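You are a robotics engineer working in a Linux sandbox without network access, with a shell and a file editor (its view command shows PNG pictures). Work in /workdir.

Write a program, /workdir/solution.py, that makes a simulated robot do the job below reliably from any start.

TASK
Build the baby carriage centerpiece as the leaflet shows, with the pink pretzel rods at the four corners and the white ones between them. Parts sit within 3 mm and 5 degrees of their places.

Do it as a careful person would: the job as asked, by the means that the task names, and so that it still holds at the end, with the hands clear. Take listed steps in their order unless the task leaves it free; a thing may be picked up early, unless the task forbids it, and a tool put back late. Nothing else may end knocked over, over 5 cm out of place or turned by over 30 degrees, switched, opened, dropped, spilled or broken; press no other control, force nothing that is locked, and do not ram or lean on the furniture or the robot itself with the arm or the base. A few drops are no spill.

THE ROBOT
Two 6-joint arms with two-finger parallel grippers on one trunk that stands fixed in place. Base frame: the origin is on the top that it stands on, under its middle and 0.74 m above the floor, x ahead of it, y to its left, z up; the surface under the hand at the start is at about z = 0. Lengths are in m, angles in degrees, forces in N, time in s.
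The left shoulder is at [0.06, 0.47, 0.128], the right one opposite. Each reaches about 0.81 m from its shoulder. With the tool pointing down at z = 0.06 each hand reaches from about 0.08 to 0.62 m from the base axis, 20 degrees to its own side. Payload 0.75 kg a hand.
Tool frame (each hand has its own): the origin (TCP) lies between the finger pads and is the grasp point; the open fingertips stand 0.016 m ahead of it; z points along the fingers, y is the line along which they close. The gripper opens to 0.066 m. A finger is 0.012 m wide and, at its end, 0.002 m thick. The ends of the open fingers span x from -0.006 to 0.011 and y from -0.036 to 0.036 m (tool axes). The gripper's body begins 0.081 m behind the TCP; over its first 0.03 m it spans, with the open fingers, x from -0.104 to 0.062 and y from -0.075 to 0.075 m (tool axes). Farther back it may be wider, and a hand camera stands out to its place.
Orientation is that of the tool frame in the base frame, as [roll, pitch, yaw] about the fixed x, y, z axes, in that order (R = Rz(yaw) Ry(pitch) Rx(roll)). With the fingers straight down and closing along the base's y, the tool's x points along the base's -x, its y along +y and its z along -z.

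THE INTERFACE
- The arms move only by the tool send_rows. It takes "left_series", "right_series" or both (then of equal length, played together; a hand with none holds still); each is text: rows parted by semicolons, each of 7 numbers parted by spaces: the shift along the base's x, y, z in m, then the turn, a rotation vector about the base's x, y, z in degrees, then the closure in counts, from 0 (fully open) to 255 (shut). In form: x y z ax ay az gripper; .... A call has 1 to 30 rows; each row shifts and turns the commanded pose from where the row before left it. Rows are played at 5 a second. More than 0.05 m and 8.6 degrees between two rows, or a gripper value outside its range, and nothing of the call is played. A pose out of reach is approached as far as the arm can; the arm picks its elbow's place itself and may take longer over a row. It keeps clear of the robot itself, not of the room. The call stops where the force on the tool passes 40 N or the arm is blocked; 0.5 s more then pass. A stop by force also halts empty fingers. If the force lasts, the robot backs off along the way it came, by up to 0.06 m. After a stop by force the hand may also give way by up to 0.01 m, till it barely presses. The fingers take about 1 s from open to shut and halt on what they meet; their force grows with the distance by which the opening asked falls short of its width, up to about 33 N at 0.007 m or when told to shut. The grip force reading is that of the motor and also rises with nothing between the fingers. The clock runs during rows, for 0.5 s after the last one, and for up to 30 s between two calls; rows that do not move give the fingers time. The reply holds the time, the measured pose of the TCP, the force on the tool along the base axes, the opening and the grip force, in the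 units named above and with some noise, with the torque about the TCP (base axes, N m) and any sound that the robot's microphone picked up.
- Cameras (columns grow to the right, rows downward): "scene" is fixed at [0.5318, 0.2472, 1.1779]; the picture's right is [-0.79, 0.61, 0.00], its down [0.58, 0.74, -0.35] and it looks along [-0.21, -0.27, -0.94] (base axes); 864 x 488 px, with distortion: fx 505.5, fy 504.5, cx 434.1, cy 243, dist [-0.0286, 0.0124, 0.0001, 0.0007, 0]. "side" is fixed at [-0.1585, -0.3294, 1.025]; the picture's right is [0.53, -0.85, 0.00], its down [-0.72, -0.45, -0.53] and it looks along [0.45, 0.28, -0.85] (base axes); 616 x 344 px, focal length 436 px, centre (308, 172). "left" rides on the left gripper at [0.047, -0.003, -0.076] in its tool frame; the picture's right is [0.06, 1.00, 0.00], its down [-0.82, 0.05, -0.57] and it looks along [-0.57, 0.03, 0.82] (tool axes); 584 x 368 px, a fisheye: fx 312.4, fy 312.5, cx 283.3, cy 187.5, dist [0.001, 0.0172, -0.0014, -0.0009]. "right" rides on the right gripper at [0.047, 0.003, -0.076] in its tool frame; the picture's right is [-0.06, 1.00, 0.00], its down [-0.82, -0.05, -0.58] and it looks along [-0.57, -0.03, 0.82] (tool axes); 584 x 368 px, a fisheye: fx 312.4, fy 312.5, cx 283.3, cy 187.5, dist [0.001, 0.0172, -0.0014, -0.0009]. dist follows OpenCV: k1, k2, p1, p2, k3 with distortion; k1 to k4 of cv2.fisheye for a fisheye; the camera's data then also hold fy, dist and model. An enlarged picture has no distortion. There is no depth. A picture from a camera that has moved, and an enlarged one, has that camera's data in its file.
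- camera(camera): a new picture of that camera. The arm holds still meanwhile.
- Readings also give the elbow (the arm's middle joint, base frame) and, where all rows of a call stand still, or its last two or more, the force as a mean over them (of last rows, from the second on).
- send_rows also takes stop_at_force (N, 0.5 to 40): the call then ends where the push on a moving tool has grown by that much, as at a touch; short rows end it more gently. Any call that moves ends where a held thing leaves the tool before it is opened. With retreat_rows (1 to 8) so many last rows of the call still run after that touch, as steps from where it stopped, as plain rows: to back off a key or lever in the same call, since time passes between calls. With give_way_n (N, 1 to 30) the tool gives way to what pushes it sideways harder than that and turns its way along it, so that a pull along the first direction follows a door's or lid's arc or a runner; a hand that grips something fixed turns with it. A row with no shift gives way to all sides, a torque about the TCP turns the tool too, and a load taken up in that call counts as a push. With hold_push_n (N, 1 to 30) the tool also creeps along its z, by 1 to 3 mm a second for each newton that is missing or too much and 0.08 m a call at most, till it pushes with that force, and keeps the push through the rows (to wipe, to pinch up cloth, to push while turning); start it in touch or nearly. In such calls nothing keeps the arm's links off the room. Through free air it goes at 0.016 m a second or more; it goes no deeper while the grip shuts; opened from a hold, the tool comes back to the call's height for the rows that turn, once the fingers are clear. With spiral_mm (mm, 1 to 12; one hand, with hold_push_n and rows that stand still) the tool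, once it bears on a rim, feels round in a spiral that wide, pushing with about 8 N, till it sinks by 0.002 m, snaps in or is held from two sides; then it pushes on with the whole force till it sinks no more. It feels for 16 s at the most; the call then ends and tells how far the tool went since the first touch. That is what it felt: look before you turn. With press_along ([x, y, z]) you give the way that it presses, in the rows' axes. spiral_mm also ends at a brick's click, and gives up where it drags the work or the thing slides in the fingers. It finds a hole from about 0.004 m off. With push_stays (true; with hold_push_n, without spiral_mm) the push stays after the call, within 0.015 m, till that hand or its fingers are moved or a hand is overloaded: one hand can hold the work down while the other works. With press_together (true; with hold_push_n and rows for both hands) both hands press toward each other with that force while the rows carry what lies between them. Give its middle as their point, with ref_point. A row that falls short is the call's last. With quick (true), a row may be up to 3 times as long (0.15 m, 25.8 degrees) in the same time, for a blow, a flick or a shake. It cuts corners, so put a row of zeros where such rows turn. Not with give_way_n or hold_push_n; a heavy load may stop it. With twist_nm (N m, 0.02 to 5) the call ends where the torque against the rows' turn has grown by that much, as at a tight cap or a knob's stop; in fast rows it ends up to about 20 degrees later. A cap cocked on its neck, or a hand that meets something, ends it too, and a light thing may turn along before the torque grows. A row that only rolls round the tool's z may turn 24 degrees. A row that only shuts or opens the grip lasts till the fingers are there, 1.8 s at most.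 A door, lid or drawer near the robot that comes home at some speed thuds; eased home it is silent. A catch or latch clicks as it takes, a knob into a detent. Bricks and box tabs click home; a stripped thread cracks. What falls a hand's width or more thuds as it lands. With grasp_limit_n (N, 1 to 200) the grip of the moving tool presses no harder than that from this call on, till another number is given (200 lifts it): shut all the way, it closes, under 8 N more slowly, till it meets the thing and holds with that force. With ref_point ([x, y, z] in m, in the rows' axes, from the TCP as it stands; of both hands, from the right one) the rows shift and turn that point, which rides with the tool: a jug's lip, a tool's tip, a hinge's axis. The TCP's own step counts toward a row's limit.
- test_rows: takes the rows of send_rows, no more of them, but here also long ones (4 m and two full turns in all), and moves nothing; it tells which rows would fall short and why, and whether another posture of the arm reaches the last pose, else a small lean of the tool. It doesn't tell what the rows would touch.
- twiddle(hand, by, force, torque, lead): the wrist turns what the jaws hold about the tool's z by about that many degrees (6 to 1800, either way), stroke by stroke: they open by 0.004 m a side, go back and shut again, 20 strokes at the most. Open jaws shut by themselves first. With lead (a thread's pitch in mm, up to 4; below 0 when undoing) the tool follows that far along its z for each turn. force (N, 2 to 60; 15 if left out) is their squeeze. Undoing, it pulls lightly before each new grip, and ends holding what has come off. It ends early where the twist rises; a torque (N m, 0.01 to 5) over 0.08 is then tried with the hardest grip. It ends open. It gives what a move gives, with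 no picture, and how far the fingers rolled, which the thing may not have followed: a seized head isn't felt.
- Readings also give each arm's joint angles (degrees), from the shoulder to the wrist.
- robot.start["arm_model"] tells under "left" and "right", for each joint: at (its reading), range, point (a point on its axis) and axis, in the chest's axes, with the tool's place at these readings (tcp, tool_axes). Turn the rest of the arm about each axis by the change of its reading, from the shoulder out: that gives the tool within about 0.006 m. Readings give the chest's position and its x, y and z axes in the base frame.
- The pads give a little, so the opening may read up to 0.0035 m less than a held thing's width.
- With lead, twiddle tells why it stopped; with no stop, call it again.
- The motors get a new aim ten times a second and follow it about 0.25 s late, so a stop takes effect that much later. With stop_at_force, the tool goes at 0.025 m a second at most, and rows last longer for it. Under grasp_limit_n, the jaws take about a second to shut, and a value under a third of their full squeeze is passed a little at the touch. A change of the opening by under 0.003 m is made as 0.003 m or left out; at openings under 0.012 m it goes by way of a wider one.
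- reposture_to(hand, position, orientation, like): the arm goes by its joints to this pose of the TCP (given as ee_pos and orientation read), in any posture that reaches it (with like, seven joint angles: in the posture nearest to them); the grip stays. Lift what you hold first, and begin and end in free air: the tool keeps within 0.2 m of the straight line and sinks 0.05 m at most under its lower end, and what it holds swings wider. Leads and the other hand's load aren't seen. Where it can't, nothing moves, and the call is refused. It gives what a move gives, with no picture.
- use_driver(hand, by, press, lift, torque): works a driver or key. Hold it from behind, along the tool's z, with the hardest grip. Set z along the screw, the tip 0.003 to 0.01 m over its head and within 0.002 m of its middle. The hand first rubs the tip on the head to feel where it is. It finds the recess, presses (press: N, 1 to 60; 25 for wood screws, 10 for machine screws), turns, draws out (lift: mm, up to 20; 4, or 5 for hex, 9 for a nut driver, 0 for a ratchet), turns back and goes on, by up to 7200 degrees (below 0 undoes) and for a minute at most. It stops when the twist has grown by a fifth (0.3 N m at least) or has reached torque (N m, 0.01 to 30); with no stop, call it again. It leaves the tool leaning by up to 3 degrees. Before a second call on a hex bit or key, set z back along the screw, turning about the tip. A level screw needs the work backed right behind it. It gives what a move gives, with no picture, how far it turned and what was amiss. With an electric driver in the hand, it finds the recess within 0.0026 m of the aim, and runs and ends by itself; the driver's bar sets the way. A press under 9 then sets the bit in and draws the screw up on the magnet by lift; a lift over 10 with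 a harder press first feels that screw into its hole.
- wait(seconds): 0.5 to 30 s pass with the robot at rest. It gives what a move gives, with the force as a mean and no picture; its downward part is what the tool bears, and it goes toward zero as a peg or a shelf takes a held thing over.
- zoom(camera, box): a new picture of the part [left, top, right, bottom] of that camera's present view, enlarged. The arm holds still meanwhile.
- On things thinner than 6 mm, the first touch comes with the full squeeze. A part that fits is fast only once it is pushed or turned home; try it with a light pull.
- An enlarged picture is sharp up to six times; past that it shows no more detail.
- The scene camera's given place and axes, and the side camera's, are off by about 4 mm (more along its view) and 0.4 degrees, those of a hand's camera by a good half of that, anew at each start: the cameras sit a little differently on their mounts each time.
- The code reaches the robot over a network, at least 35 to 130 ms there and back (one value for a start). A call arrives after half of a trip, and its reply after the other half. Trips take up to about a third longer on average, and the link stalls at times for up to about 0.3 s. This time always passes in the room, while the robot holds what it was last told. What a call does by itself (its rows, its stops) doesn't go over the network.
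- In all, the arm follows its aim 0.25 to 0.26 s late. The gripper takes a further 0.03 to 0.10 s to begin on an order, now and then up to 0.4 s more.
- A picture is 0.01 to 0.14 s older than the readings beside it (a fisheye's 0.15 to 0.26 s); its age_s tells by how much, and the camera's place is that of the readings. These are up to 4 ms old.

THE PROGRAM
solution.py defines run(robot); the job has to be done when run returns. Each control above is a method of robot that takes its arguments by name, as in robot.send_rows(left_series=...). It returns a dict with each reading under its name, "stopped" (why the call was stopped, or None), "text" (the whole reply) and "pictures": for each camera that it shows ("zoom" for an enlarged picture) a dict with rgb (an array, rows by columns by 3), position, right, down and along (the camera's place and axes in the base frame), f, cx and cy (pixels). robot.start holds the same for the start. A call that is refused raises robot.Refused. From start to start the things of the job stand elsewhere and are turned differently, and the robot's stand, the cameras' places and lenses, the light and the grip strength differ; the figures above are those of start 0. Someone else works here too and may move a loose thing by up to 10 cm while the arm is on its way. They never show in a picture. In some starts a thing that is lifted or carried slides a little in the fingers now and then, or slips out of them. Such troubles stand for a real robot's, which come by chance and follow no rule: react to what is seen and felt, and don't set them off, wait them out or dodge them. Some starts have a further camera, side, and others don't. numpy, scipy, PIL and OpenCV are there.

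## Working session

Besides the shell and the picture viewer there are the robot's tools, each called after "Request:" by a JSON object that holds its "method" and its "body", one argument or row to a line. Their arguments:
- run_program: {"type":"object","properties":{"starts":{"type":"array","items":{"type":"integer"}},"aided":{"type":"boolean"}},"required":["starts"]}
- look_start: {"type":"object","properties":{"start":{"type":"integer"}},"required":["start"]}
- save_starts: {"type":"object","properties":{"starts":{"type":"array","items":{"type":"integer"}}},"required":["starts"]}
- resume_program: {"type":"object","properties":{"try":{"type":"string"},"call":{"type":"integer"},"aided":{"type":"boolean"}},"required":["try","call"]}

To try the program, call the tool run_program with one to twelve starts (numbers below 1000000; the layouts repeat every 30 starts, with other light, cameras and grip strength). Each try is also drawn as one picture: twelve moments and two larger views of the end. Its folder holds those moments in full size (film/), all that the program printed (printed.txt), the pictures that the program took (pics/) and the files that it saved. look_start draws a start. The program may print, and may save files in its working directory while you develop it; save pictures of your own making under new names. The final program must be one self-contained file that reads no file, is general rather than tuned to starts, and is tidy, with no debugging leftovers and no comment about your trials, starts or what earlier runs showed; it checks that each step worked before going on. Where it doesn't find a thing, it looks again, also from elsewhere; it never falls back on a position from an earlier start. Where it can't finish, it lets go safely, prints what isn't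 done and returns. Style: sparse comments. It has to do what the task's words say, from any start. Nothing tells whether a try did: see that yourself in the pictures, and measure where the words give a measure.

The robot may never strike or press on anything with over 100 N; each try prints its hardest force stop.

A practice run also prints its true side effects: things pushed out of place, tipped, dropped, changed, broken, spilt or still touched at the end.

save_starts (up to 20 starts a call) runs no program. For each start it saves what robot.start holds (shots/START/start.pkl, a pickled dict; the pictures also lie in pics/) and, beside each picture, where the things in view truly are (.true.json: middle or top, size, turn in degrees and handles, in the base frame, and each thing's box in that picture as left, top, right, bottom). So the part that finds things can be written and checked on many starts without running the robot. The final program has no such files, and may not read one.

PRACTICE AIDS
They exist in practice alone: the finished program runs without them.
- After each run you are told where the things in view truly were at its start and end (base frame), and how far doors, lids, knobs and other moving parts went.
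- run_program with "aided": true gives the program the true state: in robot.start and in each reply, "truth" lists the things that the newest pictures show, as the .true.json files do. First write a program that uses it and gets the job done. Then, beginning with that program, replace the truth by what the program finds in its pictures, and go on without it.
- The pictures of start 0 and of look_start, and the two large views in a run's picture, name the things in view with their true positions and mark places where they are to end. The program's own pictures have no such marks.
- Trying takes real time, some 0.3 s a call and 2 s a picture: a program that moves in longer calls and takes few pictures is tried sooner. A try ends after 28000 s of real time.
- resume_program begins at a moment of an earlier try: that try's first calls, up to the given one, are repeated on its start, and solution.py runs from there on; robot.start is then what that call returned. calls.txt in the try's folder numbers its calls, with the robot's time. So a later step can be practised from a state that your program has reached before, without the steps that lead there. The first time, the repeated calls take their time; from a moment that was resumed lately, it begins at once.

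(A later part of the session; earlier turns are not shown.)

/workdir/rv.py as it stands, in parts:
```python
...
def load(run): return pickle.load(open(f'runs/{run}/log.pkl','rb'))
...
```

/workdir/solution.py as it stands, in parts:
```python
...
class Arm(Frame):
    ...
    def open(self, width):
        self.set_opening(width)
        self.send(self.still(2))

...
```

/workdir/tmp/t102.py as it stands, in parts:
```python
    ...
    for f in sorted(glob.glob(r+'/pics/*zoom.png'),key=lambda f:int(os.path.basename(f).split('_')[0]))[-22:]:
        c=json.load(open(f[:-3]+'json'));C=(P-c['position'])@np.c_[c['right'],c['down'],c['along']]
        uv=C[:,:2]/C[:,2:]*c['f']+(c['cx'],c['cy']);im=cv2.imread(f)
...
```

```bash
cd /workdir
cat > tmp/r32.txt <<'EOF'
213|217 -39 9|171 -104 281 -87 264 24 153 8|217 -40 -171|284 -30 -171|115 -56|197 -41 -171|p 154 -15 w 203 -76 p 165 -83
215|177 -10 -157|103 20 148 -85 251 -40 206 64|177 -10 -156|239 18 -156|82 -52|159 -18 -156|p 111 -3 w 172 -50 p 138 -64 w 145 12
218|260 -31 -136|180 -30 258 -110 261 48 340 -33|260 -31 -136|308 17 -136|186 -103|247 -44 44|p 194 -46 w 270 -69 p 242 -95
221|260 -31 44|262 49 339 -33 258 -110 180 -28|259 -31 -136|308 16 -136|185 -103|244 -45 -136|p 194 -47 w 267 -69 p 241 -96
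222|259 -33 -138|180 -30 256 -113 262 46 339 -38|259 -33 -137|309 14 -137|183 -103|245 -46 42|p 193 -47 w 267 -71 p 239 -97
225|218 -36 11|263 29 153 8 174 -102 284 -81|218 -37 -169|284 -25 -169|116 -57|198 -40 -169|p 242 -67 w 204 -75 p 154 -14
226|257 -39 -136|178 -37 255 -118 259 40 337 -42|256 -39 -136|305 8 -136|181 -110|241 -53 -136|p 191 -55 w 264 -78 p 238 -104
229|210 -31 -173|147 17 272 -80 161 -94 258 31|210 -31 -172|277 -22 -172|107 -46|191 -33 -173|p 158 -72 w 194 -68 p 232 -63
232|218 -24 -150|142 -4 198 -101 238 54 295 -46|218 -24 -150|277 9 -150|128 -76|200 -33 -151|p 250 -44 w 216 -63 p 184 -83
234|227 -31 11|162 13 182 -98 271 35 292 -76|226 -31 -169|293 -18 -169|125 -50|207 -36 -169|p 176 -75 w 213 -68 p 163 -8
236|193 -53 8|241 10 257 -101 130 -6 146 -117|194 -53 -172|261 -43 -172|91 -67|174 -57 -171|p 141 -94 w 213 -50 p 217 -84
239|262 -36 -136|263 43 261 -115 183 -35 342 -38|262 -36 -135|311 11 -135|188 -109|248 -50 45|p 196 -53 w 272 -74 p 245 -102
EOF
./py tmp/chk.py tmp/r32.txt; md5sum solution.py runs/032_start215/solution.py; rm -f tmp/a.png; ./py tmp/t102.py 032 tmp/r32.txt
cat > tmp/t103.py <<'EOF'
"""pictures of start 215 that face the unlisted end panel"""
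import glob,json,cv2,numpy as np,os
a=np.radians(23.3);n=np.array([np.cos(a),np.sin(a),0]);p=np.array([.177,-.010,.072])+.088*n;c_=[]
for f in glob.glob('/workdir/runs/032_start215/pics/*.png'):
    k=int(os.path.basename(f).split('_')[0]);c=json.load(open(f[:-3]+'json'))
    if k<800 or c.get('model'): continue
    C=(p-c['position'])@np.c_[c['right'],c['down'],c['along']];uv=C[:2]/C[2]*c['f']+(c['cx'],c['cy']);o=c['position']-p;o/=np.linalg.norm(o)
    if C[2]>0 and o@n>.3:
        im=cv2.imread(f)
        if (uv>20).all() and (uv<np.array(im.shape[1::-1])-20).all(): c_.append((k,o@n,im,uv))
c_.sort(key=lambda t:-t[0]);print([(k,round(s,2)) for k,s,_,_ in c_][:30]);t=[]
for k,s,im,uv in c_[:1]+c_[1::max(len(c_)//3,1)][:2]:
    cv2.circle(im,tuple(map(int,uv)),5,(0,255,0),2);im=cv2.resize(im,(400,400));cv2.putText(im,str(k),(4,16),0,.55,(0,255,255),2);t.append(im)
if t: cv2.imwrite('/workdir/tmp/b.png',np.hstack(t))
EOF
rm -f tmp/b.png; ./py tmp/t103.py; ls runs/032_start215/pics | sort -n | tail -1
```

```text
213 wheels [1.2 1.3 1.  0.3] deck 1.0 hood 0.7 0° handle 0.7 sign 2.1 0° rods [0.6 0.8 0.3]
215 wheels [0.8 1.4 0.8 0.5] deck 0.0 hood 0.4 0° handle 1.3 sign 0.3 0° rods [0.9 1.  0.7 0.9]
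218 wheels [0.8 1.  0.2 1.3] deck 0.0 hood 1.2 0° handle 0.8 sign 1.6 0° rods [1.1 0.8 0.8]
221 wheels [0.8 0.2 0.2 1.2] deck 1.0 hood 0.3 0° handle 0.8 sign 0.6 0° rods [0.4 1.3 0.3]
222 wheels [0.5 1.  0.5 1.8] deck 0.0 hood 0.7 0° handle 1.0 sign 0.9 -1° rods [0.8 0.8 0.9]
225 wheels [0.7 0.7 0.7 0.7] deck 1.0 hood 1.2 0° handle 1.4 sign 0.9 0° rods [0.2 1.2 0.9]
226 wheels [0.2 0.2 0.2 1.3] deck 1.0 hood 0.3 0° handle 1.2 sign 0.6 0° rods [0.4 1.4 0.3]
229 wheels [0.7 0.7 0.6 0.8] deck 0.0 hood 0.6 0° handle 1.6 sign 1.1 -1° rods [1.  1.1 1. ]
232 wheels [0.9 1.  1.8 1.4] deck 0.0 hood 1.0 0° handle 1.3 sign 1.2 -1° rods [0.7 1.7 0.9]
234 wheels [0.9 1.7 1.1 0.3] deck 1.0 hood 0.3 0° handle 0.6 sign 1.3 0° rods [0.6 0.2 0.8]
236 wheels [0.7 0.8 0.6 0.7] deck 1.0 hood 0.6 0° handle 1.4 sign 1.2 1° rods [0.8 1.3 0.5]
239 wheels [0.2 0.2 0.2 1.3] deck 0.0 hood 1.4 0° handle 1.5 sign 0.2 0° rods [0.9 0.2 0.9]
b89292b1f9829d37f7fda93bfe63926f  solution.py
b89292b1f9829d37f7fda93bfe63926f  runs/032_start215/solution.py
[(967, np.float64(0.41))]
1183_zoom.png
```

View /workdir/tmp/a.png

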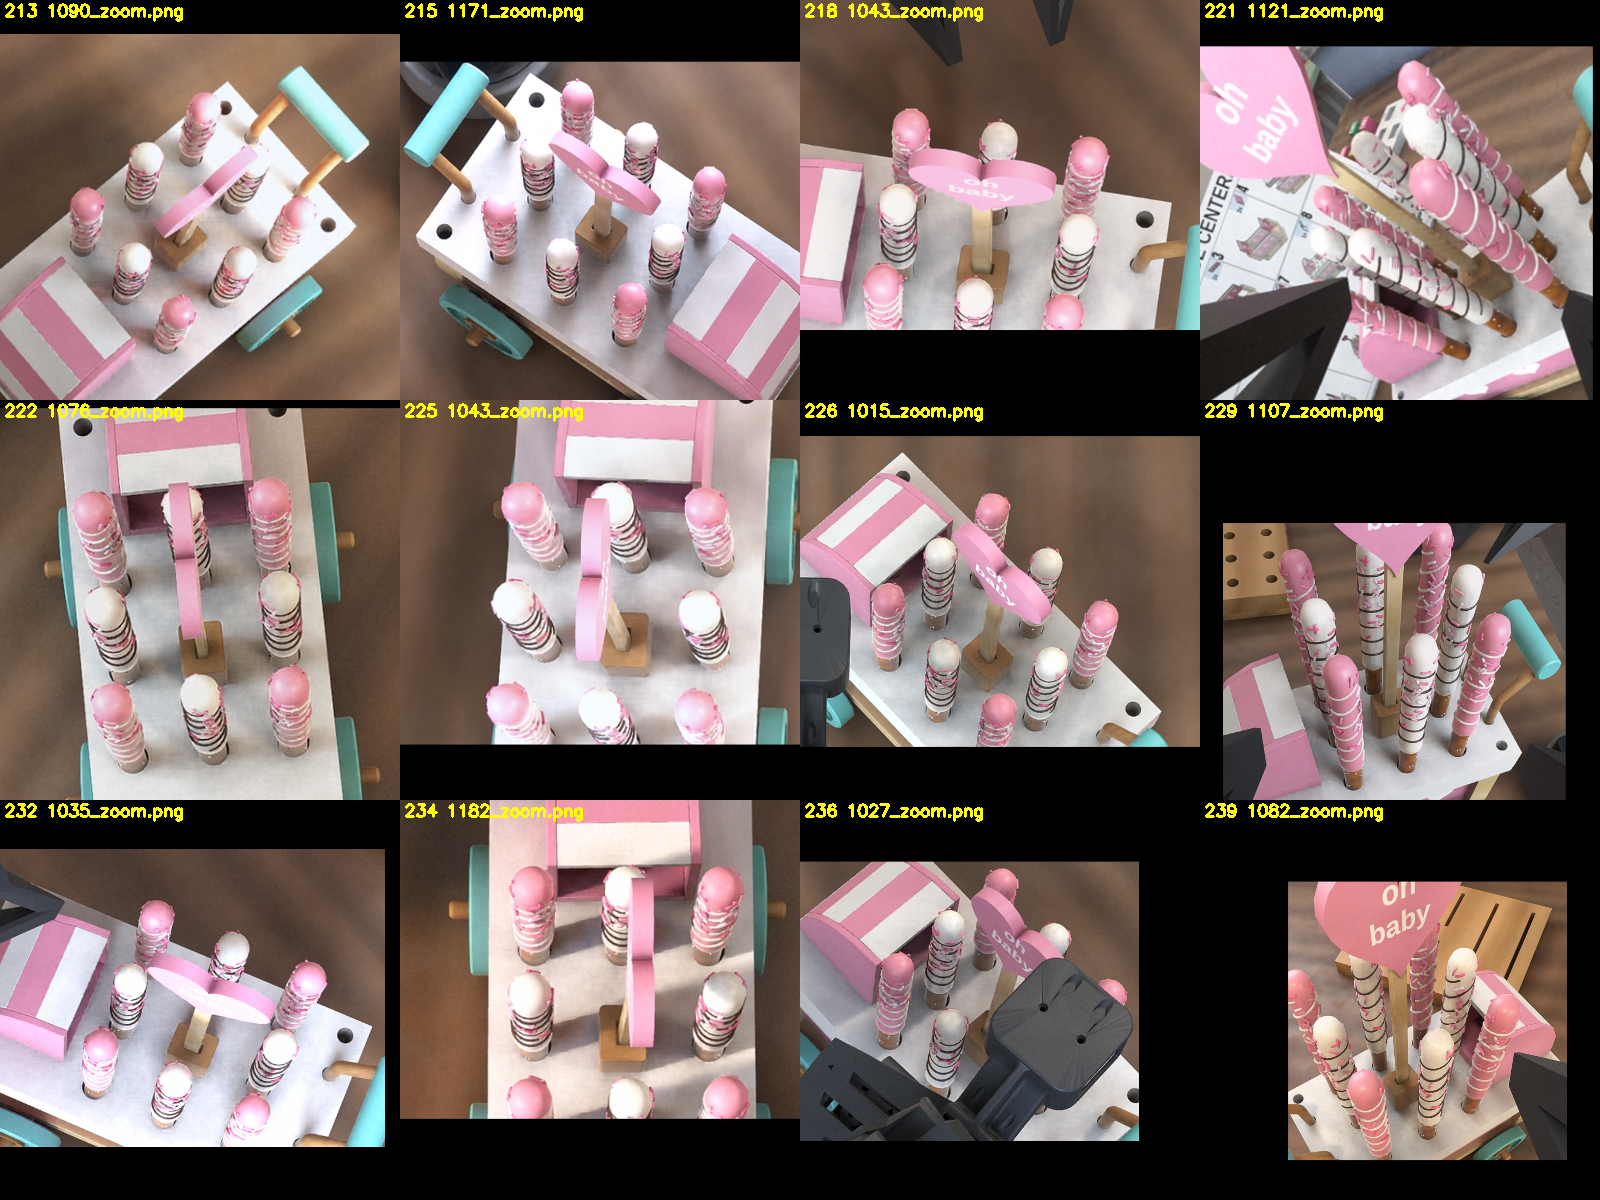

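View /workdir/tmp/b.png

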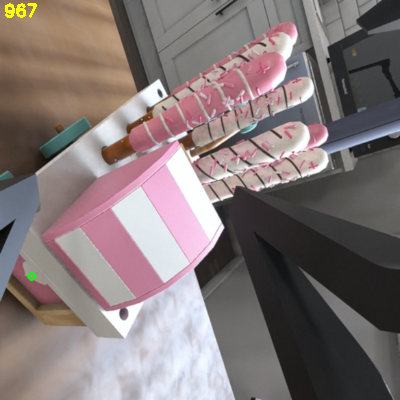

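```bash
cd /workdir && md5sum solution.py final_031.py && wc -l solution.py && cat tmp/t103.py && ls runs/032_start215 && ls runs/032_start215/film
```

```text
b89292b1f9829d37f7fda93bfe63926f  solution.py
b89292b1f9829d37f7fda93bfe63926f  final_031.py
2560 solution.py
"""pictures of start 215 that face the unlisted end panel"""
import glob,json,cv2,numpy as np,os
a=np.radians(23.3);n=np.array([np.cos(a),np.sin(a),0]);p=np.array([.177,-.010,.072])+.088*n;c_=[]
for f in glob.glob('/workdir/runs/032_start215/pics/*.png'):
    k=int(os.path.basename(f).split('_')[0]);c=json.load(open(f[:-3]+'json'))
    if k<800 or c.get('model'): continue
    C=(p-c['position'])@np.c_[c['right'],c['down'],c['along']];uv=C[:2]/C[2]*c['f']+(c['cx'],c['cy']);o=c['position']-p;o/=np.linalg.norm(o)
    if C[2]>0 and o@n>.3:
        im=cv2.imread(f)
        if (uv>20).all() and (uv<np.array(im.shape[1::-1])-20).all(): c_.append((k,o@n,im,uv))
c_.sort(key=lambda t:-t[0]);print([(k,round(s,2)) for k,s,_,_ in c_][:30]);t=[]
for k,s,im,uv in c_[:1]+c_[1::max(len(c_)//3,1)][:2]:
    cv2.circle(im,tuple(map(int,uv)),5,(0,255,0),2);im=cv2.resize(im,(400,400));cv2.putText(im,str(k),(4,16),0,.55,(0,255,255),2);t.append(im)
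if t: cv2.imwrite('/workdir/tmp/b.png',np.hstack(t))
calls.txt
film
film.png
pics
printed.txt
solution.py
00_0s.png
01_51s.png
02_105s.png
03_178s.png
04_286s.png
05_439s.png
06_716s.png
07_900s.png
08_1072s.png
09_1323s.png
10_1554s.png
11_1900s.png
```

```bash
cd /workdir && python3 - <<'E'
import glob,json,cv2,numpy as np,os
a=np.radians(23.3);n=np.array([np.cos(a),np.sin(a),0]);p=np.array([.177,-.010,.072])+.088*n
t=[]
for f in sorted(glob.glob('runs/032_start215/pics/967_*.png')):
    c=json.load(open(f[:-3]+'json'));im=cv2.imread(f)
    if c.get('model'): continue
    C=(p-c['position'])@np.c_[c['right'],c['down'],c['along']];u,v=(C[:2]/C[2]*c['f']+(c['cx'],c['cy'])).astype(int)
    r=im.shape[0]//4;print(f,im.shape,u,v)
    t.append(cv2.resize(im[max(v-r,0):v+r,max(u-r,0):u+r+r//2],None,fx=640/(2*r),fy=640/(2*r),interpolation=cv2.INTER_CUBIC))
cv2.imwrite('tmp/b215_crop.png',t[0])
E
tail -n 15 runs/032_start215/printed.txt
```

```text
runs/032_start215/pics/967_zoom.png (584, 584, 3) 46 403
The carriage is built.
```

View /workdir/tmp/b215_crop.png

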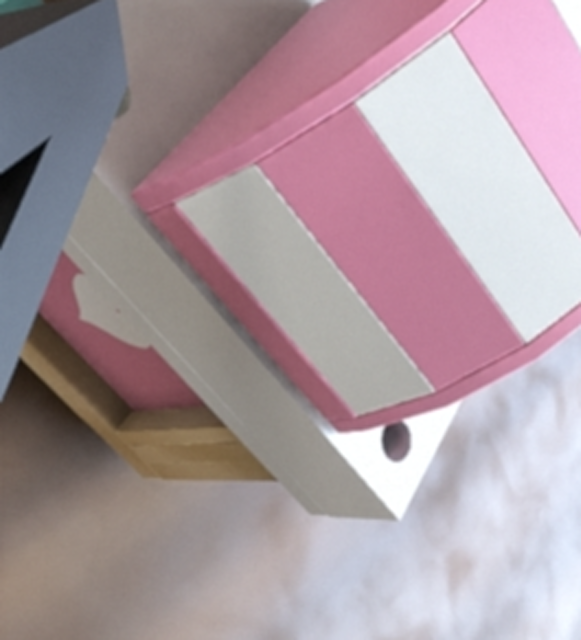

